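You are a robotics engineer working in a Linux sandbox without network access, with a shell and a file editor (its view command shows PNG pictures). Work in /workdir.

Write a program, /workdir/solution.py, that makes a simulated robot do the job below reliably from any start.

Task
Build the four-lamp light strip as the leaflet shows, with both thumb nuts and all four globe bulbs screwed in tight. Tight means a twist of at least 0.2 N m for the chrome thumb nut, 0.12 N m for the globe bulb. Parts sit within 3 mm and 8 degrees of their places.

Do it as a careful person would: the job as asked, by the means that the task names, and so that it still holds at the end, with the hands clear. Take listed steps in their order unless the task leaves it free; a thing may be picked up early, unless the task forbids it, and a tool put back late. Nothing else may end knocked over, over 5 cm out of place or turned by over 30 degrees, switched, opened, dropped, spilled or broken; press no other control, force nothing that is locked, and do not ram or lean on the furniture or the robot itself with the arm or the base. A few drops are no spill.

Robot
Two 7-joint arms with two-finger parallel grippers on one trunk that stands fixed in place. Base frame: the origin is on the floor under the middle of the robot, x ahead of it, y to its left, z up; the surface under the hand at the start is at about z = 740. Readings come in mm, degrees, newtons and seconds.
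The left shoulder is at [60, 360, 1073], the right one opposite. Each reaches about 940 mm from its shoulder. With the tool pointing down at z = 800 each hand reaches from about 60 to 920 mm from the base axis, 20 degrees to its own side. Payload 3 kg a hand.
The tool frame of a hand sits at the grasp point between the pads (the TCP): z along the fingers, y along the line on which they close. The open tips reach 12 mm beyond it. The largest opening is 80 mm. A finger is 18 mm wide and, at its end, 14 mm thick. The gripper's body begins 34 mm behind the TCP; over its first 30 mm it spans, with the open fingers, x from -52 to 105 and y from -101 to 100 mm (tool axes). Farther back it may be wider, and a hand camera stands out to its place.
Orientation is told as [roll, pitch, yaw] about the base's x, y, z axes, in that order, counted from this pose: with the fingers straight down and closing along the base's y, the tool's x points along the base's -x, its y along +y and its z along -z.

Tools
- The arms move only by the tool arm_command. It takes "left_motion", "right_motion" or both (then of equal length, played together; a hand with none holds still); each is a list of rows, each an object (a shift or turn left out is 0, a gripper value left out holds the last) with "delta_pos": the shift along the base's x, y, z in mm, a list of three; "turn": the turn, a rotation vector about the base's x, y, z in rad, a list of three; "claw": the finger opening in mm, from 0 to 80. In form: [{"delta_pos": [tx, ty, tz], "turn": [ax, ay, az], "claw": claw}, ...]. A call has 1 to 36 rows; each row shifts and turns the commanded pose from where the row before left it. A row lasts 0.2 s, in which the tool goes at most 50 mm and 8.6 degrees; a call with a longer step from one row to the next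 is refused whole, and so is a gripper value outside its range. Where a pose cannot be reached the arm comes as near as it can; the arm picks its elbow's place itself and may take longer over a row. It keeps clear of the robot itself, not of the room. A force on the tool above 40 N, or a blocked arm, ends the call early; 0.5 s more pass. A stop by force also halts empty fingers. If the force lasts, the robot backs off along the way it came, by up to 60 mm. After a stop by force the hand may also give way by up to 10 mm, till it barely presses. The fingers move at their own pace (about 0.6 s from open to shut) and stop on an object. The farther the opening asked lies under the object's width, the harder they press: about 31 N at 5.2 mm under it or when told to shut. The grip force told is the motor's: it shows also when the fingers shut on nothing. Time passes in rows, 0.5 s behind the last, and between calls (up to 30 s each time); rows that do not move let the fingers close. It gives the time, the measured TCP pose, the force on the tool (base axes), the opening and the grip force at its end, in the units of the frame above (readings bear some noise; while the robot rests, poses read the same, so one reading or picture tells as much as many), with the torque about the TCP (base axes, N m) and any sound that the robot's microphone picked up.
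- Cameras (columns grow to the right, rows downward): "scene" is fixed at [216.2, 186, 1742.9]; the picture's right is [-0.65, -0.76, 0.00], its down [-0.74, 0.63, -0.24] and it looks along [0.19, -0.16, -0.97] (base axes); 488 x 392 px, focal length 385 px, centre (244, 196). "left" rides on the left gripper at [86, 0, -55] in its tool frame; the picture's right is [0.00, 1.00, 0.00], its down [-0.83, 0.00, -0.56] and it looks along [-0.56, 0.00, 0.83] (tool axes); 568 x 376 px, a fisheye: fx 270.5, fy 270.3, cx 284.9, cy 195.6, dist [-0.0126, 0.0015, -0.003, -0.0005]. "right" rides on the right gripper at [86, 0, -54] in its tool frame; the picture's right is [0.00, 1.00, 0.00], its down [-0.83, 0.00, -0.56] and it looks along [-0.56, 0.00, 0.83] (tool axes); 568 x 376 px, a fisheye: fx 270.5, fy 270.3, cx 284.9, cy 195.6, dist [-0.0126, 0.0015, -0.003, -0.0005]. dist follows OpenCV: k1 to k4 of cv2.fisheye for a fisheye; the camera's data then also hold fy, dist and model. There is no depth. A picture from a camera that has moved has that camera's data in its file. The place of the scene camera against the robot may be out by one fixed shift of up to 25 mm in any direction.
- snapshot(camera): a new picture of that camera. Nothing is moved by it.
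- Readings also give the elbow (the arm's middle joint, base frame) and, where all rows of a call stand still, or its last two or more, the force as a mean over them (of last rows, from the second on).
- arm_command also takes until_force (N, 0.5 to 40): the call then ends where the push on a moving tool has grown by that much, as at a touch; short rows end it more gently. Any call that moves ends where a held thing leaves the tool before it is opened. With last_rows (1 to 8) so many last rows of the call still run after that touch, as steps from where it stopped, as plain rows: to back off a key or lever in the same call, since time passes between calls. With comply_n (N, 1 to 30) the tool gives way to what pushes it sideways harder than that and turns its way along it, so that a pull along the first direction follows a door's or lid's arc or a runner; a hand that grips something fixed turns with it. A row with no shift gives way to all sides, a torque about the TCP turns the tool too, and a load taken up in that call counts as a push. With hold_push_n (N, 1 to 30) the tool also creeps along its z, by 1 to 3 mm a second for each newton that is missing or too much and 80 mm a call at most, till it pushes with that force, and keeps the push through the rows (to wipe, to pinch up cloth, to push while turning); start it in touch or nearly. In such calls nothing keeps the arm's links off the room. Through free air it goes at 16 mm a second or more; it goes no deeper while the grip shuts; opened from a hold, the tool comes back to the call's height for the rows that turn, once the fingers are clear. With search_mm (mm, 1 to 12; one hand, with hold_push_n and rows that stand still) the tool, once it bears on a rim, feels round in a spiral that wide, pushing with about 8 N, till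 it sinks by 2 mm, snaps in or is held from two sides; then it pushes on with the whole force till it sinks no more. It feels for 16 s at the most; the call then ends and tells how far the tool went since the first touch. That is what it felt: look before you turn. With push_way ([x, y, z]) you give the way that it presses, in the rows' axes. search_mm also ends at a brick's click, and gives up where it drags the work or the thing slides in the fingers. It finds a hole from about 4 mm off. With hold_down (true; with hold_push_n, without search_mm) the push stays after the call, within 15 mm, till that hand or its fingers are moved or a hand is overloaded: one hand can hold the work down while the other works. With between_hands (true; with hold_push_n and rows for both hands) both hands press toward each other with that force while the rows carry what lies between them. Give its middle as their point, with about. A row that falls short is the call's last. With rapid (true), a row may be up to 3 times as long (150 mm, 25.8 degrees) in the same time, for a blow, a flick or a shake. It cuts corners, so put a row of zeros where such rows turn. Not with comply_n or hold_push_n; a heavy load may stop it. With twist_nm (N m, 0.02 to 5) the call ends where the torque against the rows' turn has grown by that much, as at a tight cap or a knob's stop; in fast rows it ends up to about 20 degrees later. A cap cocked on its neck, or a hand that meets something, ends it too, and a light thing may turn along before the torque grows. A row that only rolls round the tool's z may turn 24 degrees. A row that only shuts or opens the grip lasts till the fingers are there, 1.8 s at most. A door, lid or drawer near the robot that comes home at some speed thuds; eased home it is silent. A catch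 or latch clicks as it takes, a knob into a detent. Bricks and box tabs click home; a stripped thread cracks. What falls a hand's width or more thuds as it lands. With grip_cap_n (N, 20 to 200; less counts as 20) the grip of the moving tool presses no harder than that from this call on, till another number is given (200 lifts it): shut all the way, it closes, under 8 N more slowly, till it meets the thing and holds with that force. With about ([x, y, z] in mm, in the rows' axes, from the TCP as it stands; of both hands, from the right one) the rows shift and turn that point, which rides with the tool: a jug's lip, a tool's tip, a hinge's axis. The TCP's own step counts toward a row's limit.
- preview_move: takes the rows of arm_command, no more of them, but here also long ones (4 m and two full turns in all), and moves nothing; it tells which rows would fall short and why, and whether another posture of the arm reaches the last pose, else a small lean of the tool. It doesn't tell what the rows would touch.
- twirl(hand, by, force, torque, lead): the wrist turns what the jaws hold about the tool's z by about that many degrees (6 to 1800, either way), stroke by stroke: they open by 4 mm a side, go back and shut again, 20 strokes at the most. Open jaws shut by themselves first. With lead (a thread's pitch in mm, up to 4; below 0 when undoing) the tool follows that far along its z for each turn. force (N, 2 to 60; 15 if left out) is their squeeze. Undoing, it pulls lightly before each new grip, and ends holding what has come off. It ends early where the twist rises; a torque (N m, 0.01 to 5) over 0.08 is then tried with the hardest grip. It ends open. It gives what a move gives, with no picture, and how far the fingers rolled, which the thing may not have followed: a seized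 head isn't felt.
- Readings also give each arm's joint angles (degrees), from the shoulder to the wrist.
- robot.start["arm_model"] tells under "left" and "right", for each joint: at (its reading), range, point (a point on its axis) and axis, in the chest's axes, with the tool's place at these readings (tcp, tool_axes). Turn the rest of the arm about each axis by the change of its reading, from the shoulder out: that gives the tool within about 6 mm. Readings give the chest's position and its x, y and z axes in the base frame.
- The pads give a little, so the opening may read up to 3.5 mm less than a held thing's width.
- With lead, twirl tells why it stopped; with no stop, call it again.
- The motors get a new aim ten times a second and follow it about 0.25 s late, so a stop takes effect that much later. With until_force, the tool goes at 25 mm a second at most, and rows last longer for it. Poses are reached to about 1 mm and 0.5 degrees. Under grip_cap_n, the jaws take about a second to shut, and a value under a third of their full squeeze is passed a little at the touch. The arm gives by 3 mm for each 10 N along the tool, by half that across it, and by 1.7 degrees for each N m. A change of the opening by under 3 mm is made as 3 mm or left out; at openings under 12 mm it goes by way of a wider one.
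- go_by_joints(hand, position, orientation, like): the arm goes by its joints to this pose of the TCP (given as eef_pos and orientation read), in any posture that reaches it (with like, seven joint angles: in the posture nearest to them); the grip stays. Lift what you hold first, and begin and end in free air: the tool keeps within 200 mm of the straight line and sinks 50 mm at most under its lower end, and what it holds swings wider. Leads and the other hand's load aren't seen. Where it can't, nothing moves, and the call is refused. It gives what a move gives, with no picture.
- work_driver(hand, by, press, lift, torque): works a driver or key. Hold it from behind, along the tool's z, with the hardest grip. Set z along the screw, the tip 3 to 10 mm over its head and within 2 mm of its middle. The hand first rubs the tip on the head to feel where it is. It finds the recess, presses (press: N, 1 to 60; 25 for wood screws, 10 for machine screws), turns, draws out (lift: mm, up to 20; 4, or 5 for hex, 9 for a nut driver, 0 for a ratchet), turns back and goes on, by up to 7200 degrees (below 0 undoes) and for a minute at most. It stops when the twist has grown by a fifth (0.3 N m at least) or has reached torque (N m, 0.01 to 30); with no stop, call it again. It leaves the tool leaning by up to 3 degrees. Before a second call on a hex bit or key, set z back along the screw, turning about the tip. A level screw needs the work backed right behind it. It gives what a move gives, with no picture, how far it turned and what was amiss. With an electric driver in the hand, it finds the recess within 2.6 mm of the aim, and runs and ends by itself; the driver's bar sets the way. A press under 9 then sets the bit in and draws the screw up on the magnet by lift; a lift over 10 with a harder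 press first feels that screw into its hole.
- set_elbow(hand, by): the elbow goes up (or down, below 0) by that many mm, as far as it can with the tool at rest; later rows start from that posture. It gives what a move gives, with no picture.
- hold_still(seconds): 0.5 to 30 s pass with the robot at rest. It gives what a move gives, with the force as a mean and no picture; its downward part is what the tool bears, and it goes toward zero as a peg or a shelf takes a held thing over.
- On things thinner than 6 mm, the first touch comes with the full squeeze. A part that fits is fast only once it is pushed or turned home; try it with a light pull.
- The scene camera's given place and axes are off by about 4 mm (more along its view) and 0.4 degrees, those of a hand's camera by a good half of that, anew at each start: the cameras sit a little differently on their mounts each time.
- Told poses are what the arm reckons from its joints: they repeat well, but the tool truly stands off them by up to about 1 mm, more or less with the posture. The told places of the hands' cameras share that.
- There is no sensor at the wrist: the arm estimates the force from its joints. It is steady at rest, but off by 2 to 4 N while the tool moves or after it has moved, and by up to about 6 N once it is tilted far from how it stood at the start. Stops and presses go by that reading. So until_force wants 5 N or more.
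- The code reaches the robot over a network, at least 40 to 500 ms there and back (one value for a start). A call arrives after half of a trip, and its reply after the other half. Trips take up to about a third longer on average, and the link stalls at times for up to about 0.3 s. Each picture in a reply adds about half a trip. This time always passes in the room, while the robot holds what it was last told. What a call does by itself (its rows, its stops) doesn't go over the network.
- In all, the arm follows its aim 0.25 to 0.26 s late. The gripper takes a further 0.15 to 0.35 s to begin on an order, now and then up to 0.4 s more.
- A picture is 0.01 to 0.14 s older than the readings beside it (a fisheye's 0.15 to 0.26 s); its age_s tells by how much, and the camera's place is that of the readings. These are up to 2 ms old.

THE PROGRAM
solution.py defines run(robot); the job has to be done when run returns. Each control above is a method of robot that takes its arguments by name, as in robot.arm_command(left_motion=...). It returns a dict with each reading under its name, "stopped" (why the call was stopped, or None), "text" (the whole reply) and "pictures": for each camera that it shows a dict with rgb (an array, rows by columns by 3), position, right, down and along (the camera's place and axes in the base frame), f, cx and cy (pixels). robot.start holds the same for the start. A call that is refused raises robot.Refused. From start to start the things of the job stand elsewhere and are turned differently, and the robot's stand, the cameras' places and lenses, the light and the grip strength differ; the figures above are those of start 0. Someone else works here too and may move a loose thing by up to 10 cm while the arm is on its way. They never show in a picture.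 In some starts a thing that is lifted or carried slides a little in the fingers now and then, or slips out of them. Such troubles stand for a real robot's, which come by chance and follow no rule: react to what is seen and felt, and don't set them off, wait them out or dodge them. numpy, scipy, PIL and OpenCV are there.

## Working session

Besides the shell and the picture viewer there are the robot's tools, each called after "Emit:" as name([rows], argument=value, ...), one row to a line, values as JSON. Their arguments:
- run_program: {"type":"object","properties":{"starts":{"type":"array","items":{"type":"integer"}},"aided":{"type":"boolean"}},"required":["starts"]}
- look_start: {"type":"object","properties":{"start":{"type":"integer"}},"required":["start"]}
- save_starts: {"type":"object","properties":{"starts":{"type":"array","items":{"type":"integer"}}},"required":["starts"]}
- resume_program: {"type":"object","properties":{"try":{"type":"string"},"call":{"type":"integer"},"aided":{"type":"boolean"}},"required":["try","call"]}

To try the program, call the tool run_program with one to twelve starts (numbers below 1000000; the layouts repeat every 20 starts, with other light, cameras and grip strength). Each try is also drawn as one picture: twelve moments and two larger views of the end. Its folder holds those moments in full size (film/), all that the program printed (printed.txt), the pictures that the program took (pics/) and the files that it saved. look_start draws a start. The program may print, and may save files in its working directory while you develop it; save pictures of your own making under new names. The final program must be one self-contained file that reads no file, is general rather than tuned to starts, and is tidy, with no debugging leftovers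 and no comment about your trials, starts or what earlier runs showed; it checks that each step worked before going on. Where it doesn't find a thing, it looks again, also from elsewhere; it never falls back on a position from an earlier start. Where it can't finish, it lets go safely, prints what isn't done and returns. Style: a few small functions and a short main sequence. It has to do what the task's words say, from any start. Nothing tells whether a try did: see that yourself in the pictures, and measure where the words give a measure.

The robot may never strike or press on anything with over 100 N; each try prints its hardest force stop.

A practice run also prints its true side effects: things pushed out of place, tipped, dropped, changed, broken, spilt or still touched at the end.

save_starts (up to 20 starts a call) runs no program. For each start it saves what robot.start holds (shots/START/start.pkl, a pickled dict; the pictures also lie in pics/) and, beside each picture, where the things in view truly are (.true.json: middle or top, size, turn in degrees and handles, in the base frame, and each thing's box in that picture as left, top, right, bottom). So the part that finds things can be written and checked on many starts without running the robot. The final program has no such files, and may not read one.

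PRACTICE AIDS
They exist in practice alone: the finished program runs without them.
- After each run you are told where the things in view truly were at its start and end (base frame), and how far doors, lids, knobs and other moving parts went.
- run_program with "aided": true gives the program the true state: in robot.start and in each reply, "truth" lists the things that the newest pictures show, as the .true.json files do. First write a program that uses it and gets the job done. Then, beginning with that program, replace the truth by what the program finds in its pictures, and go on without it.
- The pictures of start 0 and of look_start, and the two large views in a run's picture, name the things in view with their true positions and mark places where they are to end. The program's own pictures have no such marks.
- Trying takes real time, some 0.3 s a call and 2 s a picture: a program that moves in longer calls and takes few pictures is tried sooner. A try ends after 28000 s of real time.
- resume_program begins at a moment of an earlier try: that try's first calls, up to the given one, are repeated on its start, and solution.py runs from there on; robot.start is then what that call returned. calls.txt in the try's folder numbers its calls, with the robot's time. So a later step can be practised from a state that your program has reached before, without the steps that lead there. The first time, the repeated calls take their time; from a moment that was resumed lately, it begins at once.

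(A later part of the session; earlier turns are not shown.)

Emit:
run_program(starts=[1,2,5,6], aided=true)

```text
start 1: the program ran to its end; ended at 955 s after 390 calls; force stops 0; side effects: none; picture: runs/043_start1/film.png
truly, at the start (base frame, mm): porcelain lampholder middle [333.0, 220.0, 775.0], turned -90.0 degrees; brass lamp sleeve middle [397.0, 222.0, 764.0], turned -90.0 degrees; porcelain lampholder middle [333.0, 155.0, 775.0], turned -90.0 degrees; brass lamp sleeve middle [397.0, 155.0, 764.0], turned -90.0 degrees; porcelain lampholder middle [333.0, -55.0, 775.0], turned -90.0 degrees; brass lamp sleeve middle [397.0, -55.0, 764.0], turned -90.0 degrees; porcelain lampholder middle [333.0, -120.0, 775.0], turned -90.0 degrees; brass lamp sleeve middle [397.0, -122.0, 764.0], turned -90.0 degrees; black spacer middle [333.0, 85.0, 762.0], turned -90.0 degrees; black spacer middle [333.0, 15.0, 762.0], turned -90.0 degrees; chrome lamp cover middle [573.0, 50.0, 762.0], turned -90.0 degrees; chrome thumb nut middle [397.0, 85.0, 761.0], turned -90.0 degrees; chrome thumb nut middle [397.0, 15.0, 761.0], turned -90.0 degrees; globe bulb middle [335.0, 295.0, 789.0], turned -90.0 degrees; globe bulb middle [419.0, 295.0, 789.0], turned -90.0 degrees; globe bulb middle [335.0, -195.0, 789.0], turned -90.0 degrees
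truly, at the end (base frame, mm): porcelain lampholder middle [404.0, 187.0, 764.0], turned -93.0 degrees; brass lamp sleeve middle [397.0, 222.0, 764.0], turned -90.0 degrees; porcelain lampholder middle [485.0, 102.0, 779.0], turned -90.0 degrees; brass lamp sleeve middle [398.0, 151.0, 764.0], turned -90.0 degrees; porcelain lampholder middle [486.0, -3.0, 779.0], turned -90.0 degrees; brass lamp sleeve middle [397.0, -55.0, 764.0], turned -90.0 degrees; porcelain lampholder middle [485.0, -108.0, 779.0], turned -90.0 degrees; brass lamp sleeve middle [397.0, -122.0, 764.0], turned -90.0 degrees; black spacer middle [333.0, 85.0, 762.0], turned -90.0 degrees; black spacer middle [333.0, 15.0, 762.0], turned -90.0 degrees; chrome lamp cover middle [573.0, 50.0, 762.0], turned -90.0 degrees; chrome thumb nut middle [397.0, 85.0, 761.0], turned -90.0 degrees; chrome thumb nut middle [397.0, 15.0, 761.0], turned -90.0 degrees; globe bulb middle [335.0, 295.0, 789.0], turned -90.0 degrees; globe bulb middle [419.0, 295.0, 789.0], turned -90.0 degrees; globe bulb middle [335.0, -195.0, 789.0], turned -90.0 degrees
113 FOUND AGAIN lampholder [320.03 -48.5  750.49] yaw 86.94 tilt 0.0 TRUE [320.0, -48.0, 775.0] foot 752.0 yaw -94.0 tilt 0
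204 FOUND AGAIN lampholder [426.07 124.39 750.49] yaw 81.26 tilt 0.0 TRUE [426.0, 125.0, 775.0] foot 752.0 yaw -99.0 tilt 0
293 FOUND AGAIN lampholder [ 439.55 -112.55  750.49] yaw 0.08 tilt 0.0 TRUE [439.0, -112.0, 775.0] foot 752.0 yaw -90.0 tilt 0
384 FOUND AGAIN lampholder [426.24 185.02 763.15] yaw 17.53 tilt 90.4 mid [403.69 186.47 763.  ] TRUE [404.0, 187.0, 764.0] foot 751.0 yaw -93.0 tilt 92
426 FOUND AGAIN sleeve [398.38 151.11 750.49] yaw -1.51 tilt 0.0 TRUE [398.0, 152.0, 764.0] foot 752.0 yaw -90.0 tilt 0
463 FOUND AGAIN lampholder [426.22 185.1  763.54] yaw -21.72 tilt 90.6 mid [403.66 186.5  763.29] TRUE [404.0, 187.0, 764.0] foot 751.0 yaw -93.0 tilt 92
514 FOUND AGAIN lampholder [426.36 185.09 762.94] yaw -29.09 tilt 90.5 mid [403.81 186.48 762.75] TRUE [404.0, 187.0, 764.0] foot 751.0 yaw -93.0 tilt 92
566 FOUND AGAIN lampholder [426.26 184.98 763.46] yaw -47.39 tilt 90.5 mid [403.71 186.42 763.25] TRUE [404.0, 187.0, 764.0] foot 751.0 yaw -93.0 tilt 92
616 FOUND AGAIN lampholder [426.23 184.93 763.62] yaw -48.96 tilt 90.5 mid [403.68 186.37 763.41] TRUE [404.0, 187.0, 764.0] foot 751.0 yaw -93.0 tilt 92
667 FOUND AGAIN lampholder [426.23 184.89 763.08] yaw -68.99 tilt 90.4 mid [403.68 186.35 762.94] TRUE [404.0, 187.0, 764.0] foot 751.0 yaw -93.0 tilt 92
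717 FOUND AGAIN lampholder [426.21 184.87 763.2 ] yaw -28.84 tilt 90.5 mid [403.66 186.29 763.01] TRUE [404.0, 187.0, 764.0] foot 751.0 yaw -93.0 tilt 92
768 FOUND AGAIN lampholder [426.36 184.94 763.24] yaw -28.08 tilt 90.6 mid [403.81 186.4  763.01] TRUE [404.0, 187.0, 764.0] foot 751.0 yaw -93.0 tilt 92
827 FOUND AGAIN lampholder [426.21 184.9  763.65] yaw -62.74 tilt 90.7 mid [403.66 186.41 763.38] TRUE [404.0, 187.0, 764.0] foot 751.0 yaw -93.0 tilt 92
878 FOUND AGAIN lampholder [426.35 185.11 762.87] yaw 41.29 tilt 90.5 mid [403.8  186.5  762.69] TRUE [404.0, 187.0, 764.0] foot 751.0 yaw -93.0 tilt 92
928 FOUND AGAIN lampholder [426.13 184.94 763.49] yaw -61.98 tilt 90.4 mid [403.57 186.37 763.32] TRUE [404.0, 187.0, 764.0] foot 751.0 yaw -93.0 tilt 92
928 FAILED a lampholder doesn't go into its place

start 2: the program ran to its end; ended at 2943 s after 1703 calls; force stops 0; side effects: none; picture: runs/043_start2/film.png
truly, at the start (base frame, mm): porcelain lampholder middle [333.0, 220.0, 775.0], turned -90.0 degrees; brass lamp sleeve middle [397.0, 222.0, 764.0], turned -90.0 degrees; porcelain lampholder middle [333.0, 155.0, 775.0], turned -90.0 degrees; brass lamp sleeve middle [397.0, 155.0, 764.0], turned -90.0 degrees; porcelain lampholder middle [333.0, -55.0, 775.0], turned -90.0 degrees; brass lamp sleeve middle [397.0, -55.0, 764.0], turned -90.0 degrees; porcelain lampholder middle [333.0, -120.0, 775.0], turned -90.0 degrees; brass lamp sleeve middle [397.0, -122.0, 764.0], turned -90.0 degrees; black spacer middle [333.0, 85.0, 762.0], turned -90.0 degrees; black spacer middle [333.0, 15.0, 762.0], turned -90.0 degrees; chrome lamp cover middle [573.0, 50.0, 762.0], turned -90.0 degrees; chrome thumb nut middle [397.0,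 85.0, 761.0], turned -90.0 degrees; chrome thumb nut middle [397.0, 15.0, 761.0], turned -90.0 degrees; globe bulb middle [335.0, 295.0, 789.0], turned -90.0 degrees; globe bulb middle [419.0, 295.0, 789.0], turned -90.0 degrees; globe bulb middle [335.0, -195.0, 789.0], turned -90.0 degrees
truly, at the end (base frame, mm): porcelain lampholder middle [486.0, 207.0, 779.0], turned -90.0 degrees; brass lamp sleeve middle [397.0, 222.0, 764.0], turned -90.0 degrees; porcelain lampholder middle [486.0, 102.0, 779.0], turned 180.0 degrees; brass lamp sleeve middle [396.0, 155.0, 764.0], turned -93.0 degrees; porcelain lampholder middle [486.0, -3.0, 779.0], turned -90.0 degrees; brass lamp sleeve middle [397.0, -55.0, 764.0], turned -90.0 degrees; porcelain lampholder middle [486.0, -108.0, 779.0], turned -90.0 degrees; brass lamp sleeve middle [397.0, -122.0, 764.0], turned -90.0 degrees; black spacer middle [486.0, 155.0, 766.0], turned -65.0 degrees; black spacer middle [486.0, -55.0, 766.0], turned -145.0 degrees; chrome lamp cover middle [561.0, 100.0, 762.0], turned -90.0 degrees; chrome thumb nut middle [397.0, 85.0, 761.0], turned -90.0 degrees; chrome thumb nut middle [397.0, 15.0, 761.0], turned -90.0 degrees; globe bulb middle [335.0, 295.0, 789.0], turned -90.0 degrees; globe bulb middle [419.0, 295.0, 789.0], turned -90.0 degrees; globe bulb middle [335.0, -195.0, 789.0], turned -90.0 degrees
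3.0] foot 740.0 yaw -165.0 tilt 0
325 SET ASIDE
419 FOUND AGAIN lampholder [338.53 -96.5  763.49] yaw -80.43 tilt 91.7 mid [324.25 -79.   762.84] TRUE [324.0, -79.0, 764.0] foot 751.0 yaw -140.0 tilt 92
493 FOUND AGAIN lampholder [420.55 500.71 738.55] yaw 14.69 tilt 0.0 TRUE [420.0, 500.0, 763.0] foot 740.0 yaw -76.0 tilt 0
493 SET ASIDE
590 FOUND AGAIN lampholder [429.51 200.72 750.55] yaw 89.96 tilt 0.0 TRUE [429.0, 201.0, 775.0] foot 752.0 yaw -90.0 tilt 0
667 FOUND AGAIN spacer [328.29  11.15 757.9 ] yaw 3.43 tilt 90.5 mid [318.37  11.02 757.81] TRUE [318.0, 11.0, 759.0] foot 749.0 yaw -89.0 tilt 90
722 FOUND AGAIN spacer [420.03 503.17 738.55] yaw -0.08 tilt 0.0 TRUE [420.0, 503.0, 750.0] foot 740.0 yaw -100.0 tilt 0
722 SET ASIDE
800 FOUND AGAIN spacer [401.67 132.17 750.55] yaw 0.32 tilt 0.0 TRUE [401.0, 132.0, 762.0] foot 752.0 yaw -94.0 tilt 180
867 FOUND AGAIN cover [565.37  44.79 743.61] yaw 89.96 tilt 3.0 TRUE [562.0, 50.0, 762.0] foot 752.0 yaw -90.0 tilt 180
918 FOUND AGAIN cover [562.78  47.39 748.28] yaw 90.18 tilt 1.1 TRUE [562.0, 50.0, 762.0] foot 752.0 yaw -90.0 tilt 180
1118 FOUND AGAIN cover [563.72  52.77 748.49] yaw 90.48 tilt 1.3 TRUE [562.0, 56.0, 762.0] foot 752.0 yaw -90.0 tilt 180
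1118 SET ASIDE
1342 FOUND AGAIN cover [564.24  57.53 748.45] yaw 90.62 tilt 1.4 TRUE [563.0, 60.0, 762.0] foot 752.0 yaw -90.0 tilt 180
1342 SET ASIDE
1570 FOUND AGAIN cover [565.02  59.06 748.63] yaw 90.64 tilt 1.2 TRUE [564.0, 60.0, 762.0] foot 752.0 yaw -89.0 tilt 180
1570 SET ASIDE
1793 FOUND AGAIN cover [564.7   65.88 748.66] yaw 90.87 tilt 1.1 TRUE [563.0, 68.0, 762.0] foot 752.0 yaw -89.0 tilt 180
1793 SET ASIDE
2012 FOUND AGAIN cover [565.7   73.16 748.43] yaw 90.96 tilt 1.4 TRUE [564.0, 75.0, 762.0] foot 752.0 yaw -89.0 tilt 180
2012 SET ASIDE
2061 FOUND AGAIN cover [565.74  76.17 748.48] yaw 90.84 tilt 1.8 TRUE [564.0, 75.0, 762.0] foot 752.0 yaw -89.0 tilt 180
2280 FOUND AGAIN cover [565.76  77.9  748.61] yaw 90.69 tilt 1.2 TRUE [564.0, 80.0, 762.0] foot 752.0 yaw -89.0 tilt 180
2280 SET ASIDE
2489 FOUND AGAIN cover [563.22  80.73 748.71] yaw 90.73 tilt 1.4 TRUE [562.0, 79.0, 762.0] foot 752.0 yaw -89.0 tilt 180
2489 SET ASIDE
2714 FOUND AGAIN cover [562.43  90.22 748.2 ] yaw 90.67 tilt 1.1 TRUE [561.0, 89.0, 762.0] foot 752.0 yaw -89.0 tilt 180
2714 SET ASIDE
2913 FOUND AGAIN cover [562.78  98.62 748.24] yaw 90.25 tilt 1.2 TRUE [561.0, 100.0, 762.0] foot 752.0 yaw -90.0 tilt 180
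2913 SET ASIDE
2913 FAILED a cover doesn't go into its place

start 5: the program ran to its end; ended at 2039 s after 918 calls; force stops 0; side effects: none; picture: runs/043_start5/film.png
truly, at the start (base frame, mm): porcelain lampholder middle [333.0, 220.0, 775.0], turned -90.0 degrees; brass lamp sleeve middle [397.0, 222.0, 764.0], turned -90.0 degrees; porcelain lampholder middle [333.0, 155.0, 775.0], turned -90.0 degrees; brass lamp sleeve middle [397.0, 155.0, 764.0], turned -90.0 degrees; porcelain lampholder middle [333.0, -55.0, 775.0], turned -90.0 degrees; brass lamp sleeve middle [397.0, -55.0, 764.0], turned -90.0 degrees; porcelain lampholder middle [333.0, -120.0, 775.0], turned -90.0 degrees; brass lamp sleeve middle [397.0, -122.0, 764.0], turned -90.0 degrees; black spacer middle [333.0, 85.0, 762.0], turned -90.0 degrees; black spacer middle [333.0, 15.0, 762.0], turned -90.0 degrees; chrome lamp cover middle [573.0, 50.0, 762.0], turned -90.0 degrees; chrome thumb nut middle [397.0, 85.0, 761.0], turned -90.0 degrees; chrome thumb nut middle [397.0, 15.0, 761.0], turned -90.0 degrees; globe bulb middle [335.0, 295.0, 789.0], turned -90.0 degrees; globe bulb middle [419.0, 295.0, 789.0], turned -90.0 degrees; globe bulb middle [335.0, -195.0, 789.0], turned -90.0 degrees
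truly, at the end (base frame, mm): porcelain lampholder middle [485.0, 207.0, 779.0], turned -90.0 degrees; brass lamp sleeve middle [486.0, 208.0, 791.0], turned -58.0 degrees; porcelain lampholder middle [485.0, 102.0, 779.0], turned -90.0 degrees; brass lamp sleeve middle [485.0, 102.0, 791.0], turned -137.0 degrees; porcelain lampholder middle [485.0, -3.0, 779.0], turned 1.0 degrees; brass lamp sleeve middle [486.0, -2.0, 791.0], turned -22.0 degrees; porcelain lampholder middle [485.0, -107.0, 779.0], turned 0.0 degrees; brass lamp sleeve middle [484.0, -108.0, 791.0], turned 60.0 degrees; chrome lamp cover middle [484.0, 50.0, 768.0], turned -90.0 degrees; chrome thumb nut middle [485.0, 155.0, 794.0], turned -79.0 degrees; chrome thumb nut middle [485.0, -55.0, 794.0], turned -103.0 degrees; globe bulb middle [335.0, 295.0, 789.0], turned -90.0 degrees; globe bulb middle [419.0, 295.0, 789.0], turned -90.0 degrees; globe bulb middle [335.0, -195.0, 789.0], turned -90.0 degrees; globe bulb middle [419.0, -195.0, 789.0], turned -90.0 degrees; lamp parts board middle [455.0, 50.0, 755.0], turned -90.0 degrees
83.0, 764.0] foot 751.0 yaw -59.0 tilt 92
758 FOUND AGAIN lampholder [397.75 502.65 738.8 ] yaw 13.89 tilt 0.0 TRUE [398.0, 503.0, 763.0] foot 740.0 yaw -76.0 tilt 0
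758 SET ASIDE
854 FOUND AGAIN spacer [347.04  -2.75 758.38] yaw 173.28 tilt 90.9 mid [356.96  -2.93 758.23] TRUE [357.0, -3.0, 759.0] foot 749.0 yaw -91.0 tilt 90
892 FOUND AGAIN sleeve [395.2  -55.21 750.8 ] yaw 40.91 tilt 0.0 TRUE [396.0, -55.0, 764.0] foot 752.0 yaw -87.0 tilt 0
955 FOUND AGAIN spacer [396.85 503.7  738.8 ] yaw 0.14 tilt 0.0 
955 SET ASIDE
1041 FOUND AGAIN spacer [438.36 133.57 750.8 ] yaw -59.12 tilt 0.0 TRUE [439.0, 134.0, 762.0] foot 752.0 yaw -121.0 tilt 0
1069 FOUND AGAIN sleeve [399.04 223.47 750.8 ] yaw 22.00 tilt 0.0 TRUE [399.0, 224.0, 764.0] foot 752.0 yaw -95.0 tilt 0
1147 FOUND AGAIN cover [560.33  50.72 750.22] yaw 90.01 tilt 1.4 TRUE [560.0, 51.0, 762.0] foot 752.0 yaw -90.0 tilt 0
1272 FOUND AGAIN thumb nut [417.69 -32.5  763.08] yaw 44.54 tilt 70.9 mid [424.29 -26.94 766.08] TRUE [419.0, -32.0, 764.0] foot 747.0 yaw -49.0 tilt 90
1354 FOUND AGAIN thumb nut [390.95 488.63 748.54] yaw 119.30 tilt 83.7 mid [389.77 497.64 749.54] TRUE [391.0, 493.0, 752.0] foot 735.0 yaw 11.0 tilt 90
1354 SET ASIDE
1408 FOUND AGAIN thumb nut [401.07 503.71 758.2 ] yaw -179.63 tilt 176.8 mid [401.59 503.71 749.07] TRUE [402.0, 504.0, 749.0] foot 740.0 yaw 125.0 tilt 180
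1408 SET ASIDE
1476 FOUND AGAIN thumb nut [400.55 507.84 748.19] yaw -138.47 tilt 75.6 mid [392.15 505.03 750.46] TRUE [394.0, 505.0, 752.0] foot 735.0 yaw -70.0 tilt 90
1476 SET ASIDE
1540 FOUND AGAIN thumb nut [401.91 503.51 738.8 ] yaw 0.32 tilt 0.0 TRUE [402.0, 504.0, 749.0] foot 740.0 yaw -98.0 tilt 0
1540 SET ASIDE
1630 FOUND AGAIN thumb nut [423.62 105.73 750.8 ] yaw 59.76 tilt 0.0 TRUE [424.0, 106.0, 761.0] foot 752.0 yaw -97.0 tilt 0
1740 FOUND AGAIN sleeve [401.99 126.45 765.79] yaw -108.03 tilt 89.2 mid [391.5  121.38 765.95] TRUE [392.0, 121.0, 768.0] foot 745.0 yaw -64.0 tilt 90
1803 FOUND AGAIN sleeve [405.25 497.59 738.8 ] yaw 20.28 tilt 0.0 TRUE [406.0, 498.0, 752.0] foot 740.0 yaw -101.0 tilt 0
1803 SET ASIDE
1898 FOUND AGAIN sleeve [ 396.73 -122.    750.8 ] yaw -37.58 tilt 0.0 TRUE [397.0, -122.0, 764.0] foot 752.0 yaw -90.0 tilt 0
1932   reply [ 396.9 -122.7  808.1] 0.0 stopped in row 4 (left hand): the held thing left the tool; the commanded pose is now the measured one
1948 FOUND AGAIN sleeve [ 397.47 -121.56  750.8 ] yaw -81.77 tilt 0.0 TRUE [398.0, -122.0, 764.0] foot 752.0 yaw -95.0 tilt 0

start 6: the program ran to its end; ended at 1724 s after 864 calls; force stops 0; side effects: none; picture: runs/043_start6/film.png
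truly, at the start (base frame, mm): porcelain lampholder middle [333.0, 220.0, 775.0], turned -90.0 degrees; brass lamp sleeve middle [397.0, 222.0, 764.0], turned -90.0 degrees; porcelain lampholder middle [333.0, 155.0, 775.0], turned -90.0 degrees; brass lamp sleeve middle [397.0, 155.0, 764.0], turned -90.0 degrees; porcelain lampholder middle [333.0, -55.0, 775.0], turned -90.0 degrees; brass lamp sleeve middle [397.0, -55.0, 764.0], turned -90.0 degrees; porcelain lampholder middle [333.0, -120.0, 775.0], turned -90.0 degrees; brass lamp sleeve middle [397.0, -122.0, 764.0], turned -90.0 degrees; black spacer middle [333.0, 85.0, 762.0], turned -90.0 degrees; black spacer middle [333.0, 15.0, 762.0], turned -90.0 degrees; chrome lamp cover middle [573.0, 50.0, 762.0], turned -90.0 degrees; chrome thumb nut middle [397.0, 85.0, 761.0], turned -90.0 degrees; chrome thumb nut middle [397.0, 15.0, 761.0], turned -90.0 degrees; globe bulb middle [335.0, 295.0, 789.0], turned -90.0 degrees; globe bulb middle [419.0, 295.0, 789.0], turned -90.0 degrees; globe bulb middle [335.0, -195.0, 789.0], turned -90.0 degrees
truly, at the end (base frame, mm): porcelain lampholder middle [486.0, 208.0, 779.0], turned -180.0 degrees; brass lamp sleeve middle [397.0, 222.0, 764.0], turned -90.0 degrees; porcelain lampholder middle [486.0, 103.0, 779.0], turned -90.0 degrees; brass lamp sleeve middle [487.0, 103.0, 791.0], turned -102.0 degrees; porcelain lampholder middle [486.0, -2.0, 779.0], turned -90.0 degrees; brass lamp sleeve middle [486.0, -2.0, 791.0], turned -75.0 degrees; porcelain lampholder middle [486.0, -107.0, 779.0], turned -90.0 degrees; brass lamp sleeve middle [426.0, -115.0, 768.0], turned -83.0 degrees; chrome lamp cover middle [486.0, 51.0, 768.0], turned -90.0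 degrees; chrome thumb nut middle [486.0, 155.0, 794.0], turned -95.0 degrees; chrome thumb nut middle [486.0, -55.0, 794.0], turned -116.0 degrees; globe bulb middle [335.0, 295.0, 789.0], turned -90.0 degrees; globe bulb middle [419.0, 295.0, 789.0], turned -90.0 degrees; globe bulb middle [335.0, -195.0, 789.0], turned -90.0 degrees; globe bulb middle [388.0, 501.0, 760.0], turned -89.0 degrees; lamp back pan middle [486.0, 50.0, 772.0], turned -90.0 degrees
 -90.0 tilt 0
507 FOUND AGAIN lampholder [332.59 219.89 751.43] yaw 90.10 tilt 0.0 TRUE [333.0, 220.0, 775.0] foot 752.0 yaw -90.0 tilt 0
590 FOUND AGAIN spacer [323.96  12.07 757.57] yaw -176.42 tilt 85.3 mid [314.07  12.02 758.38] TRUE [314.0, 12.0, 759.0] foot 749.0 yaw -90.0 tilt 90
647 FOUND AGAIN spacer [400.78 502.73 739.43] yaw 20.00 tilt 0.0 TRUE [401.0, 502.0, 750.0] foot 740.0 yaw -97.0 tilt 0
647 SET ASIDE
725 FOUND AGAIN spacer [329.83  88.23 758.06] yaw -177.68 tilt 89.2 mid [319.91  88.65 758.2 ] TRUE [320.0, 88.0, 759.0] foot 749.0 yaw -93.0 tilt 90
779 FOUND AGAIN spacer [398.27 504.78 739.43] yaw -0.40 tilt 0.0 TRUE [398.0, 504.0, 750.0] foot 740.0 yaw -56.0 tilt 0
779 SET ASIDE
859 FOUND AGAIN cover [530.32  50.84 757.09] yaw 89.28 tilt 11.8 mid [532.46  50.83 767.32] TRUE [532.0, 51.0, 768.0] foot 752.0 yaw -91.0 tilt 12
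1078 FOUND AGAIN thumb nut [428.96 -20.39 756.02] yaw 16.50 tilt 48.7 mid [435.45 -18.13 762.05] TRUE [430.0, -20.0, 761.0] foot 752.0 yaw -82.0 tilt 0
1114 FOUND AGAIN thumb nut [430.17 -23.18 753.21] yaw 80.36 tilt 14.6 mid [430.4  -20.88 762.05] TRUE [430.0, -20.0, 761.0] foot 752.0 yaw -82.0 tilt 0
1150 FOUND AGAIN thumb nut [430.15 -20.43 751.43] yaw -0.51 tilt 0.0 TRUE [430.0, -20.0, 761.0] foot 752.0 yaw -82.0 tilt 0
1181 FOUND AGAIN sleeve [396.92 -54.95 751.43] yaw -38.93 tilt 0.0 TRUE [397.0, -55.0, 764.0] foot 752.0 yaw -90.0 tilt 0
1210 FOUND AGAIN thumb nut [369.41   4.91 751.49] yaw -120.21 tilt 17.0 mid [367.32   3.24 760.23] TRUE [367.0, 2.0, 761.0] foot 752.0 yaw -95.0 tilt 0
1265 FOUND AGAIN thumb nut [389.57 499.22 739.43] yaw 1.99 tilt 0.0 TRUE [391.0, 499.0, 749.0] foot 740.0 yaw -116.0 tilt 0
1265 SET ASIDE
1358 FOUND AGAIN thumb nut [407.5  101.62 751.43] yaw 119.14 tilt 0.0 TRUE [407.0, 102.0, 761.0] foot 752.0 yaw -124.0 tilt 0
1419 FOUND AGAIN sleeve [ 396.96 -122.    751.43] yaw 1.91 tilt 0.0 TRUE [397.0, -122.0, 764.0] foot 752.0 yaw -90.0 tilt 0
1496 FOUND AGAIN sleeve [408.01 148.93 751.43] yaw 21.19 tilt 0.0 TRUE [408.0, 149.0, 764.0] foot 752.0 yaw -90.0 tilt 0
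1602 FOUND AGAIN sleeve [ 414.85 -115.75  767.11] yaw -167.69 tilt 91.5 mid [ 426.44 -114.61  766.81] TRUE [427.0, -115.0, 768.0] foot 745.0 yaw -84.0 tilt 90
1624 IN THE WAY bulb [ 421.34 -193.59  751.43] yaw 0.19 tilt 0.0
1695 FOUND AGAIN bulb [353.54 501.86 744.36] yaw 0.00 tilt 66.0 mid [387.7  501.86 759.57] TRUE [419.0, 295.0, 789.0] foot 752.0 yaw -90.0 tilt 0
1695 SET ASIDE
1720 FAILED there is no room to put a sleeve down
```

```bash
cd /workdir; awk '$1>=380 && $1<=570' runs/043_start1/log.txt | grep -v "follow\|search" | cut -c1-220 | head -70
```

```text
 383.7 look 39 [405.1 168.4 880.8] [  0.1  15.  -90. ] cmd [405.49 168.61 880.61] [-90.    15.     0.04]
 383.7 FOUND AGAIN lampholder [426.24 185.02 763.15] yaw 17.53 tilt 90.4 mid [403.69 186.47 763.  ] TRUE [404.0, 187.0, 764.0] foot 751.0 yaw -93.0 tilt 92
 383.7   joints [ 15.3  -1.   17.  151.3 -19.8  39.4 -41.3] 
 383.7   handiest 1 (array([387.07, 183.53, 763.71]), array([-3.68,  0.  ,  0.  ]), 37) -8.5
 413.0 look 40 [386.3 182.2 840.8] [ 0.1  0.1 -3.7] cmd [386.3 182.2 840.8] [-3.7  0.1  0.1]
 413.0   measure True lampholder [426.92 184.66 763.15] yaw 17.88 tilt 90.4 mid [404.36 185.97 763.  ] [0.75 1.  ] TRUE [404.0, 187.0, 764.0] foot 751.0 yaw -93.0 tilt 92
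 413.0   measure False sleeve [397.94 153.87 750.49] yaw -0.08 tilt 0.0 [0.17 1.  ] TRUE [398.0, 152.0, 764.0] foot 752.0 yaw -90.0 tilt 0
 417.9 look 41 [438.7 219.8 881.2] [ 0.  15.   0.2] cmd [438.7 219.8 881.2] [ 0.2 15.   0. ]
 421.1 look 42 [437.3  88.4 880.1] [ 0.  15.   0.2] cmd [437.69  88.68 880.33] [ 0.08 15.    0.  ]
 426.1 look 43 [397.4 113.7 879.8] [  0.   14.7 -90.2] cmd [397.73 113.8  880.21] [-90.08  14.88   0.  ]
 426.1 FOUND AGAIN sleeve [398.38 151.11 750.49] yaw -1.51 tilt 0.0 TRUE [398.0, 152.0, 764.0] foot 752.0 yaw -90.0 tilt 0
 426.1   joints [ 15.4   3.1  23.4 146.1 -19.1  42.1 -35.8] 
 426.1   handiest 1 (array([387.75, 182.94, 763.71]), array([-3.34,  0.  ,  0.  ]), 37) -8.5
 442.5 look 44 [387.1 182.  840.7] [-0.1  0.  -3.7] cmd [387.49 182.56 840.9 ] [-3.48  0.   -0.04]
 442.5   measure True lampholder [426.85 184.83 763.15] yaw 17.82 tilt 90.4 mid [404.29 186.17 763.  ] [0.74 1.  ] TRUE [404.0, 187.0, 764.0] foot 751.0 yaw -93.0 tilt 92
 446.0 look 45 [386.8 182.8 799.2] [-0.1  0.  -3.7] cmd [387.69 183.14 800.03] [-3.48  0.   -0.04]
 446.0   measure True lampholder [426.97 184.95 763.15] yaw 17.70 tilt 90.4 mid [404.41 186.34 763.  ] [0.77 1.  ] TRUE [404.0, 187.0, 764.0] foot 751.0 yaw -93.0 tilt 92
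 449.8   lower 763.7 False [387.4 183.  787.9] F [-1.6  0.6 -0.8] stopped in row 7 (left hand): the force on the tool changed by as much as was asked; the commanded pose now li
 454.9 look 46 [443.8 251.2 880.7] [ 0.  15.   0.2] cmd [444.17 251.28 880.57] [ 0.08 15.    0.  ]
 458.0 look 47 [444.1 120.5 880.5] [ 0.  14.9  0.2] cmd [444.29 121.   880.49] [ 0.08 14.96  0.  ]
 463.1 look 48 [403.9 145.6 880.8] [  0.1  14.9 -90. ] cmd [404.21 146.04 880.61] [-90.    14.96   0.04]
 463.1 FOUND AGAIN lampholder [426.22 185.1  763.54] yaw -21.72 tilt 90.6 mid [403.66 186.5  763.29] TRUE [404.0, 187.0, 764.0] foot 751.0 yaw -93.0 tilt 92
 463.1   joints [ 10.3   0.8  24.7 148.9 -19.5  40.7 -39.1] 
 463.1   handiest 1 (array([387.05, 183.52, 764.04]), array([-3.54,  0.  ,  0.  ]), 37) -8.2
 493.8 look 49 [386.8 183.4 841.4] [ 0.2  0.  -3.8] cmd [386.95 183.47 841.42] [-3.64  0.    0.08]
 493.8   measure True lampholder [426.49 184.7  763.54] yaw -21.57 tilt 90.6 mid [403.93 186.04 763.29] [0.74 1.  ] TRUE [404.0, 187.0, 764.0] foot 751.0 yaw -93.0 tilt 92
 497.2 look 50 [386.7 183.2 800.3] [ 0.2  0.  -3.8] cmd [387.32 183.06 800.44] [-3.64  0.    0.08]
 497.2   measure True lampholder [426.62 184.63 763.54] yaw -21.61 tilt 90.6 mid [404.06 185.99 763.29] [0.79 1.  ] TRUE [404.0, 187.0, 764.0] foot 751.0 yaw -93.0 tilt 92
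 500.9   lower 764.0 False [387.7 183.1 788.2] F [ 0.1 -0.1  1.1] stopped in row 7 (left hand): the force on the tool changed by as much as was asked; the commanded pose now li
 506.2 look 51 [444.3 251.7 880.1] [ 0.2 15.   0.1] cmd [444.16 251.27 880.33] [ 0.04 15.    0.08]
 509.4 look 52 [444.1 120.5 880.1] [ 0.2 15.   0.1] cmd [444.08 120.79 880.33] [ 0.04 15.    0.08]
 514.5 look 53 [403.4 145.3 880.3] [ -0.4  15.  -90. ] cmd [403.8  145.71 880.41] [-90.    15.    -0.16]
 514.5 FOUND AGAIN lampholder [426.36 185.09 762.94] yaw -29.09 tilt 90.5 mid [403.81 186.48 762.75] TRUE [404.0, 187.0, 764.0] foot 751.0 yaw -93.0 tilt 92
 514.5   joints [  7.2   1.1  27.8 148.7 -19.3  41.1 -39.1] 
 514.5   handiest 1 (array([387.19, 183.49, 763.46]), array([-3.52,  0.  ,  0.  ]), 37) -8.6
 545.7 look 54 [387.  182.9 840.7] [-0.3  0.2 -3.8] cmd [387.12 183.26 840.78] [-3.63  0.08 -0.12]
 545.7   measure True lampholder [426.96 184.87 762.94] yaw -28.91 tilt 90.5 mid [404.4  186.19 762.75] [0.74 1.  ] TRUE [404.0, 187.0, 764.0] foot 751.0 yaw -93.0 tilt 92
 549.1 look 55 [386.8 182.8 799.3] [-0.3  0.2 -3.8] cmd [387.79 183.21 799.84] [-3.63  0.08 -0.12]
 549.1   measure True lampholder [426.89 184.88 762.94] yaw -29.19 tilt 90.5 mid [404.34 186.3  762.75] [0.8 1. ] TRUE [404.0, 187.0, 764.0] foot 751.0 yaw -93.0 tilt 92
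 552.9   lower 763.5 False [387.8 183.1 788.4] F [ 0.6 -0.9 -1.1] stopped in row 6 (left hand): the force on the tool changed by as much as was asked; the commanded pose now li
 558.1 look 56 [444.  251.6 879.7] [ 0.3 15.1  0.3] cmd [444.2  251.42 880.17] [ 0.12 15.04  0.12]
 561.4 look 57 [443.9 120.5 880.2] [ 0.  14.9 -0.1] cmd [444.16 120.98 880.37] [-0.04 14.96  0.  ]
 566.4 look 58 [403.8 146.  880.5] [ -0.2  14.8 -89.9] cmd [404.12 146.18 880.49] [-89.96  14.92  -0.08]
 566.4 FOUND AGAIN lampholder [426.26 184.98 763.46] yaw -47.39 tilt 90.5 mid [403.71 186.42 763.25] TRUE [404.0, 187.0, 764.0] foot 751.0 yaw -93.0 tilt 92
 566.4   joints [  0.8   0.9  34.1 148.9 -19.4  40.8 -39.1] 
 566.4   handiest 1 (array([387.09, 183.47, 763.91]), array([-3.65,  0.  ,  0.  ]), 37) -8.4
```

```bash
cd /workdir; awk '$1>=1055 && $1<=1270' runs/043_start6/log.txt | grep -v "follow" | cut -c1-420 | head -70;  awk '$1>=1595' runs/043_start6/log.txt | grep -v "follow\|search" | cut -c1-220 | head -40
```

```text
1056.4 look 99 [397.7  15.3 793.9] [ 0.3  0.4 30.5] cmd [396.8   15.07 793.72] [30.2   0.16  0.12]
1056.4   measure True thumb nut [396.68  15.21 751.43] yaw 0.48 tilt 0.0 [0.45 1.  ] TRUE [397.0, 15.0, 761.0] foot 752.0 yaw -90.0 tilt 0
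1060.3   lower 766.4 True [397.6  15.2 766.8] F [-0.6  0.1 -0.1] 
1061.7   hold 22.6 [ 0.59  0.   15.67]
1067.1 DROPPED ('thumb nut', -105.0) share 0.5 tilt 20
1071.1 look 100 [479.4  44.  881.7] [ 0.6 15.1  0.4] cmd [479.06  43.69 881.54] [ 0.16 15.04  0.24]
1073.8 look 101 [478.9 -86.7 882.2] [ 0.3 15.2  0.4] cmd [478.86 -86.59 881.74] [ 0.16 15.08  0.12]
1078.2 look 102 [438.5 -61.6 881.9] [  0.3  15.1 -89.9] cmd [438.7  -61.55 881.62] [-89.96  15.04   0.12]
1078.2   search 6s [('0.34', 'thumb nut [431.15 -21.82 747.58] yaw 0.77 tilt 3.1'), ('0.02', 'thumb nut [565.35 -75.16 773.85] yaw 51.08 tilt 88.8 mid [570.17 -67.4  774.04]'), ('0.02', 'thumb nut [559.64 -35.51 779.95] yaw 108.54 tilt 90.2 mid [555.31 -43.56 779.92]')]
1078.2   search 5s [('0.40', 'thumb nut [428.96 -20.39 756.02] yaw 16.50 tilt 48.7 mid [435.45 -18.13 762.05]')]
1078.2 FOUND AGAIN thumb nut [428.96 -20.39 756.02] yaw 16.50 tilt 48.7 mid [435.45 -18.13 762.05] TRUE [430.0, -20.0, 761.0] foot 752.0 yaw -82.0 tilt 0
1078.2   joints [ 15.3  29.5  38.  112.7 -31.8  60.1 -18.4] 
1078.2   handiest 7 (array([438.29, -12.9 , 768.92]), array([-160.78,    0.  ,    0.  ]), 39) -1.0
1095.4 look 103 [438.4 -13.7 839.1] [   0.1    0.  -160.9] cmd [438.33 -13.22 838.81] [-160.83    0.      0.04]
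1095.4   measure True thumb nut [427.56 -21.16 756.02] yaw 24.49 tilt 48.7 mid [433.67 -18.02 762.05] [0.39 1.  ] TRUE [430.0, -20.0, 761.0] foot 752.0 yaw -82.0 tilt 0
1098.4 look 104 [436.  -13.2 798.1] [   0.     0.  -160.9] cmd [436.51 -12.79 797.62] [-160.83    0.      0.04]
1098.4   measure False thumb nut [427.56 -21.16 756.02] yaw 24.49 tilt 48.7 mid [433.67 -18.02 762.05] [-0.08  1.  ] TRUE [430.0, -20.0, 761.0] foot 752.0 yaw -82.0 tilt 0
1106.6 look 105 [472.4  46.7 881.2] [ 0.  15.1 -0.1] cmd [472.4  46.7 881.2] [-0.1 15.1  0. ]
1109.3 look 106 [473.4 -82.8 881.8] [ 0.  15.1 -0.2] cmd [473.56 -82.93 881.58] [-0.08 15.04  0.  ]
1113.7 look 107 [433.6 -58.  881.8] [ -0.3  14.9 -89.9] cmd [433.64 -58.01 881.58] [-89.96  14.96  -0.12]
1113.7   search 6s [('0.37', 'thumb nut [429.05 -13.5  759.89] yaw -77.01 tilt 86.1 mid [429.73 -22.6  760.51]'), ('0.31', 'thumb nut [397.87  75.63 757.08] yaw -0.24 tilt 6.6'), ('0.01', 'thumb nut [532.29 -58.95 787.59] yaw -116.27 tilt 90.8 mid [536.7  -50.95 787.46]')]
1113.7   search 4s [('0.43', 'thumb nut [430.17 -23.18 753.21] yaw 80.36 tilt 14.6 mid [430.4  -20.88 762.05]')]
1113.7 FOUND AGAIN thumb nut [430.17 -23.18 753.21] yaw 80.36 tilt 14.6 mid [430.4  -20.88 762.05] TRUE [430.0, -20.0, 761.0] foot 752.0 yaw -82.0 tilt 0
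1113.7   joints [ 12.7  29.6  40.7 113.8 -32.4  60.2 -17.8] 
1113.7   handiest 2 (array([434.53, -19.8 , 767.72]), array([-95.62,   0.  ,   0.  ]), 39) -3.2
1129.3 look 108 [434.3 -19.6 837.1] [  0.2   0.  -95.5] cmd [434.44 -19.72 836.8 ] [-95.57   0.     0.08]
1129.3   measure True thumb nut [430.07 -23.87 753.21] yaw 80.17 tilt 14.6 mid [430.3  -21.57 762.05] [0.32 1.  ] TRUE [430.0, -20.0, 761.0] foot 752.0 yaw -82.0 tilt 0
1132.3 look 109 [434.5 -20.8 796. ] [  0.2   0.  -95.5] cmd [434.43 -20.48 795.6 ] [-95.57   0.     0.08]
1132.3   measure True thumb nut [429.94 -21.44 753.21] yaw 72.01 tilt 14.6 mid [430.5  -19.2  762.05] [0.29 1.  ] TRUE [430.0, -20.0, 761.0] foot 752.0 yaw -82.0 tilt 0
1135.4   lower 767.7 False [434.8 -18.7 790.5] F [-0.5  0.   2.1] stopped in row 5 (left hand): the force on the tool changed by as much as was asked; the commanded pose now li
1142.5 look 110 [469.7  45.3 880.4] [ 0.1 14.7  0.1] cmd [469.7  45.3 880.4] [ 0.1 14.7  0.1]
1146.0 look 111 [470.5 -83.9 881.4] [-0.2 15.3  0.1] cmd [470.5  -84.08 881.42] [ 0.04 15.12 -0.08]
1150.5 look 112 [430.3 -59.7 881.4] [  0.1  15.  -89.9] cmd [430.42 -59.4  881.42] [-89.96  15.     0.04]
1150.5   search 7s [('0.39', 'thumb nut [430.   -20.87 750.82] yaw -0.51 tilt 3.0'), ('0.26', 'thumb nut [397.78  74.46 759.89] yaw 0.53 tilt 6.5'), ('0.00', 'thumb nut [525.52   5.58 800.31] yaw 124.98 tilt 90.4 mid [530.05  -2.36 800.25]')]
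1150.5   search 4s [('0.42', 'thumb nut [428.41 -20.22 756.87] yaw 31.47 tilt 48.6 mid [434.8  -17.73 762.91]')]
1150.5 FOUND AGAIN thumb nut [430.15 -20.43 751.43] yaw -0.51 tilt 0.0 TRUE [430.0, -20.0, 761.0] foot 752.0 yaw -82.0 tilt 0
1150.5   joints [ 11.3  30.3  42.7 113.9 -34.1  60.7 -16.3] 
1150.5   handiest 12 (array([430.15, -20.43, 766.43]), array([0., 0., 0.]), 43) 5.4
1167.0 look 113 [430.5 -20.2 834.5] [-0.3  0.3 -0.1] cmd [430.29 -20.34 834.63] [-0.04  0.12 -0.12]
1167.0   measure True thumb nut [430.12 -19.84 751.43] yaw -0.27 tilt 0.0 [0.43 1.  ] TRUE [430.0, -20.0, 761.0] foot 752.0 yaw -82.0 tilt 0
1170.0 look 114 [430.1 -19.5 794.1] [-0.2  0.3 -0.1] cmd [430.12 -19.84 793.72] [-0.04  0.12 -0.12]
1170.0   measure True thumb nut [430.67 -19.94 751.43] yaw -0.27 tilt 0.0 [0.46 1.  ] TRUE [430.0, -20.0, 761.0] foot 752.0 yaw -82.0 tilt 0
1170.0   measure False sleeve [398.48 -53.95 751.43] yaw -1.16 tilt 0.0 [0.15 1.  ] TRUE [397.0, -55.0, 764.0] foot 752.0 yaw -90.0 tilt 0
1173.8 look 115 [437.9  10.7 881.5] [-0.2 14.8 -0.3] cmd [438.25  10.91 881.46] [-0.12 14.92 -0.08]
1176.4 look 116 [ 438.9 -118.9  881. ] [ 0.  14.9 -0.1] cmd [ 438.65 -118.93  881.26] [-0.04 14.96  0.  ]
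1180.9 look 117 [398.5 -93.9 882. ] [  0.1  15.2 -89.8] cmd [398.49 -93.93 881.66] [-89.92  15.08   0.04]
1180.9   search 8s [('0.66', 'sleeve [397.06 -55.08 751.41] yaw 0.70 tilt 0.5'), ('0.23', 'sleeve [ 327.2  -193.93  762.84] yaw -89.80 tilt 95.8 mid [ 326.72 -182.35  761.67]'), ('0.17', 'sleeve [ 426.65 -170.5   759.82] yaw -77.82 tilt 88.0 mid [ 427.38 -182.12  760.23]')]
1180.9   search 4s [('0.67', 'sleeve [396.86 -55.   751.49] yaw -38.93 tilt 0.4')]
1180.9 FOUND AGAIN sleeve [396.92 -54.95 751.43] yaw -38.93 tilt 0.0 TRUE [397.0, -55.0, 764.0] foot 752.0 yaw -90.0 tilt 0
1180.9   joints [ 14.   33.1  45.4 111.5 -35.4  63.3 -11.2] 
1180.9   handiest 12 (array([430.67, -19.94, 766.43]), array([0., 0., 0.]), 43) 6.8
1198.5 look 118 [430.9 -20.1 834.9] [ 0.   0.1 -0.2] cmd [430.76 -20.   834.79] [-0.08  0.04  0.  ]
1198.5   measure False thumb nut [430.6  -19.7  751.43] yaw -0.16 tilt 0.0 [0.06 1.  ] TRUE [367.0, 2.0, 761.0] foot 752.0 yaw -95.0 tilt 0
1202.4 look 119 [470.6  45.9 880.9] [ 0.  14.7 -0.1] cmd [470.6   45.54 881.22] [-0.04 14.88  0.  ]
1205.0 look 120 [470.6 -84.6 881.2] [ 0.  15.2  0. ] cmd [470.6  -84.66 881.34] [ 0.   15.08  0.  ]
1209.5 look 121 [430.5 -60.2 881.7] [  0.   14.9 -89.8] cmd [430.56 -59.9  881.54] [-89.92  14.96   0.  ]
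1209.5   search 6s [('0.47', 'thumb nut [361.06  -0.19 759.38] yaw 93.34 tilt 89.7 mid [369.18   4.01 759.43]'), ('0.26', 'thumb nut [397.98  75.05 759.04] yaw 0.33 tilt 6.6'), ('0.01', 'thumb nut [537.67 -65.05 775.19] yaw -145.91 tilt 90.4 mid [542.18 -57.1  775.12]')]
1209.5   search 3s [('0.50', 'thumb nut [369.41   4.91 751.49] yaw -120.21 tilt 17.0 mid [367.32   3.24 760.23]')]
1209.5 FOUND AGAIN thumb nut [369.41   4.91 751.49] yaw -120.21 tilt 17.0 mid [367.32   3.24 760.23] TRUE [367.0, 2.0, 761.0] foot 752.0 yaw -95.0 tilt 0
1209.5   joints [  8.6  31.8  45.8 113.6 -36.1  61.7 -15. ] 
1209.5   handiest 2 (array([363.48,   5.29, 765.84]), array([38.68,  0.  ,  0.  ]), 39) 5.6
1226.2 look 122 [364.    4.7 834.7] [ 0.1  0.1 38.7] cmd [363.69   5.05 834.85] [38.69  0.04  0.04]
1226.2   measure True thumb nut [371.14   5.25 751.49] yaw -124.07 tilt 17.0 mid [368.94   3.72 760.23] [0.45 1.  ] TRUE [367.0, 2.0, 761.0] foot 752.0 yaw -95.0 tilt 0
1229.3 look 123 [365.3   5.  794.1] [ 0.1  0.1 38.7] cmd [365.11   5.77 793.94] [38.69  0.04  0.04]
1229.3   measure True thumb nut [368.28   4.37 751.49] yaw -123.72 tilt 17.0 mid [366.09   2.83 760.23] [0.35 1.  ] TRUE [367.0, 2.0, 761.0] foot 752.0 yaw -95.0 tilt 0
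1233.2   lower 765.8 True [362.6   4.4 765.9] F [-0.7 -1.  -0.6] 
1234.5   hold 24.2 [-4.64  0.   14.39]
1234.5   spot [390.   500.   739.43] [15.  0.  0.]
1251.0   lower 756.3 True [387.7 499.1 756.1] F [ 0.  -0.7  0.6] 
1258.1 look 124 [429.1 564.1 881.3] [ 0.3 14.9  0. ] cmd [429.39 564.4  881.38] [ 0.   14.96  0.12]
1599.0 look 168 [363.1 -71.6 941.5] [   0.1   15.  -134.9] cmd [363.49 -71.9  941.46] [-134.96   15.      0.04]
1602.2 look 169 [ 419.2 -110.7  941.6] [ -0.2  15.1 180. ] cmd [ 419.2  -110.87  941.5 ] [-180.     15.04   -0.08]
1602.2 FOUND AGAIN sleeve [ 414.85 -115.75  767.11] yaw -167.69 tilt 91.5 mid [ 426.44 -114.61  766.81] TRUE [427.0, -115.0, 768.0] foot 745.0 yaw -84.0 tilt 90
1602.2   joints [ -2.3  27.2  60.3 120.4 -51.2  48.1 -90.5] 
1623.8 look 170 [ 486.8 -105.9  855.6] [0.2 0.2 0. ] cmd [ 486.69 -106.17  855.5 ] [0.   0.08 0.08]
1623.8   sight lampholder [ 486.03 -106.43  755.43] yaw 90.07 tilt 0.0 TRUE [486.0, -107.0, 779.0] foot 756.0 yaw -90.0 tilt 0
1623.8 IN THE WAY bulb [ 421.34 -193.59  751.43] yaw 0.19 tilt 0.0
1623.8   handiest 12 (array([ 421.34, -193.59,  801.43]), array([0., 0., 0.]), 68) 19.2
1628.5 look 171 [ 421.3 -192.6  891.4] [ 0.  -0.2  0.1] cmd [ 421.32 -193.19  891.3 ] [ 0.04 -0.08  0.  ]
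1628.5   measure True bulb [ 419.52 -194.77  751.43] yaw 0.13 tilt 0.0 [0.86 1.  ] TRUE [335.0, -195.0, 789.0] foot 752.0 yaw -90.0 tilt 0
1631.5 look 172 [ 419.5 -194.7  850.5] [ 0.  -0.2  0.1] cmd [ 419.52 -194.77  850.23] [ 0.04 -0.08  0.  ]
1631.5   measure True bulb [ 419.05 -195.03  751.43] yaw 0.13 tilt 0.0 [0.78 1.  ] TRUE [335.0, -195.0, 789.0] foot 752.0 yaw -90.0 tilt 0
1636.8   lower 801.4 True [ 418.8 -194.9  801.2] F [ 0.4 -0.2  0.5] 
1638.8   hold 49.3 [-0.28  0.   49.67]
1638.8   spot [390.   500.   739.43] [ 0. 57.  0.]
1654.1   tilted [400.07 500.   793.71] [ 0. 57.  0.] [-32.4  35.5  16.6 119.9 -21.   84.4   0.2] elbow [ 282.1  472.9 1284.8]
1656.8   lower 763.7 False [401.6 501.6 770.6] F [ 1.5  1.7 -3.5] stopped in row 10 (left hand): the force on the tool changed by as much as was asked; the commanded pose now l
1664.3 look 173 [431.4 564.8 881.4] [ 0.1 15.  -0.1] cmd [431.48 564.92 881.42] [-0.04 15.    0.04]
1667.1 look 174 [431.  434.3 881.3] [ 0.1 15.  -0.1] cmd [431.32 434.72 881.38] [-0.04 15.    0.04]
1671.5 look 175 [391.2 459.6 880.9] [ -0.1  14.9 -89.8] cmd [391.4  459.84 881.22] [-89.92  14.96  -0.04]
1687.5 look 176 [398.8 586.2 881.5] [  0.1   0.  -89.9] cmd [399.01 586.56 881.46] [-89.96   0.     0.04]
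1691.3 look 177 [322.3 536.9 881.7] [  0.2   0.2 -25. ] cmd [322.19 537.39 881.54] [-25.     0.08   0.08]
1695.1 look 178 [333.9 447.2 881.1] [-0.3 -0.2 40.1] cmd [333.98 447.17 881.3 ] [40.04 -0.08 -0.12]
1695.1   inspected bulb [353.54 501.86 744.36] yaw 0.00 tilt 66.0 mid [387.7  501.86 759.57] [0.91 0.   0.41] TRUE [419.0, 295.0, 789.0] foot 752.0 yaw -90.0 tilt 0
1695.1 FOUND AGAIN bulb [353.54 501.86 744.36] yaw 0.00 tilt 66.0 mid [387.7  501.86 759.57] TRUE [419.0, 295.0, 789.0] foot 752.0 yaw -90.0 tilt 0
1695.1 SET ASIDE
1695.1   joints [-55.  -29.6  51.  173.7  44.   33.7  -6.6] 
1701.7 look 179 [ 486.8 -106.5  855.3] [ 0.1  0.  -0.1] cmd [ 486.51 -106.56  855.38] [-0.04  0.    0.04]
1701.7   sight lampholder [ 486.54 -106.53  755.43] yaw 90.15 tilt 0.0 TRUE [486.0, -107.0, 779.0] foot 756.0 yaw -90.0 tilt 0
1701.7   handiest 0 (array([ 434.37, -113.72,  766.59]), array([-174.43,    0.  ,    0.  ]), 48) 8.4
1710.2 look 180 [ 434.3 -113.9  849.3] [   0.3    0.  -174.4] cmd [ 434.34 -113.79  849.09] [-174.42    0.      0.12]
1710.2   measure True sleeve [ 414.8  -115.85  767.11] yaw -167.75 tilt 91.5 mid [ 426.39 -114.72  766.81] [0.45 1.  ] TRUE [427.0, -115.0, 768.0] foot 745.0 yaw -84.0 tilt 90
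1713.2 look 181 [ 434.5 -113.4  808.2] [   0.3    0.  -174.5] cmd [ 434.7  -113.91  807.94] [-174.42    0.      0.12]
1713.2   measure True sleeve [ 415.06 -116.14  767.11] yaw -166.70 tilt 91.5 mid [ 426.63 -114.8   766.81] [0.43 0.93] TRUE [427.0, -115.0, 768.0] foot 745.0 yaw -84.0 tilt 90
1717.9   lower 766.6 True [ 435.1 -114.3  766.3] F [ 0.1 -0.8 -0.4] 
1719.7   hold 31.6 [-20.43  -0.    -1.02]
1719.7 FAILED there is no room to put a sleeve down
```

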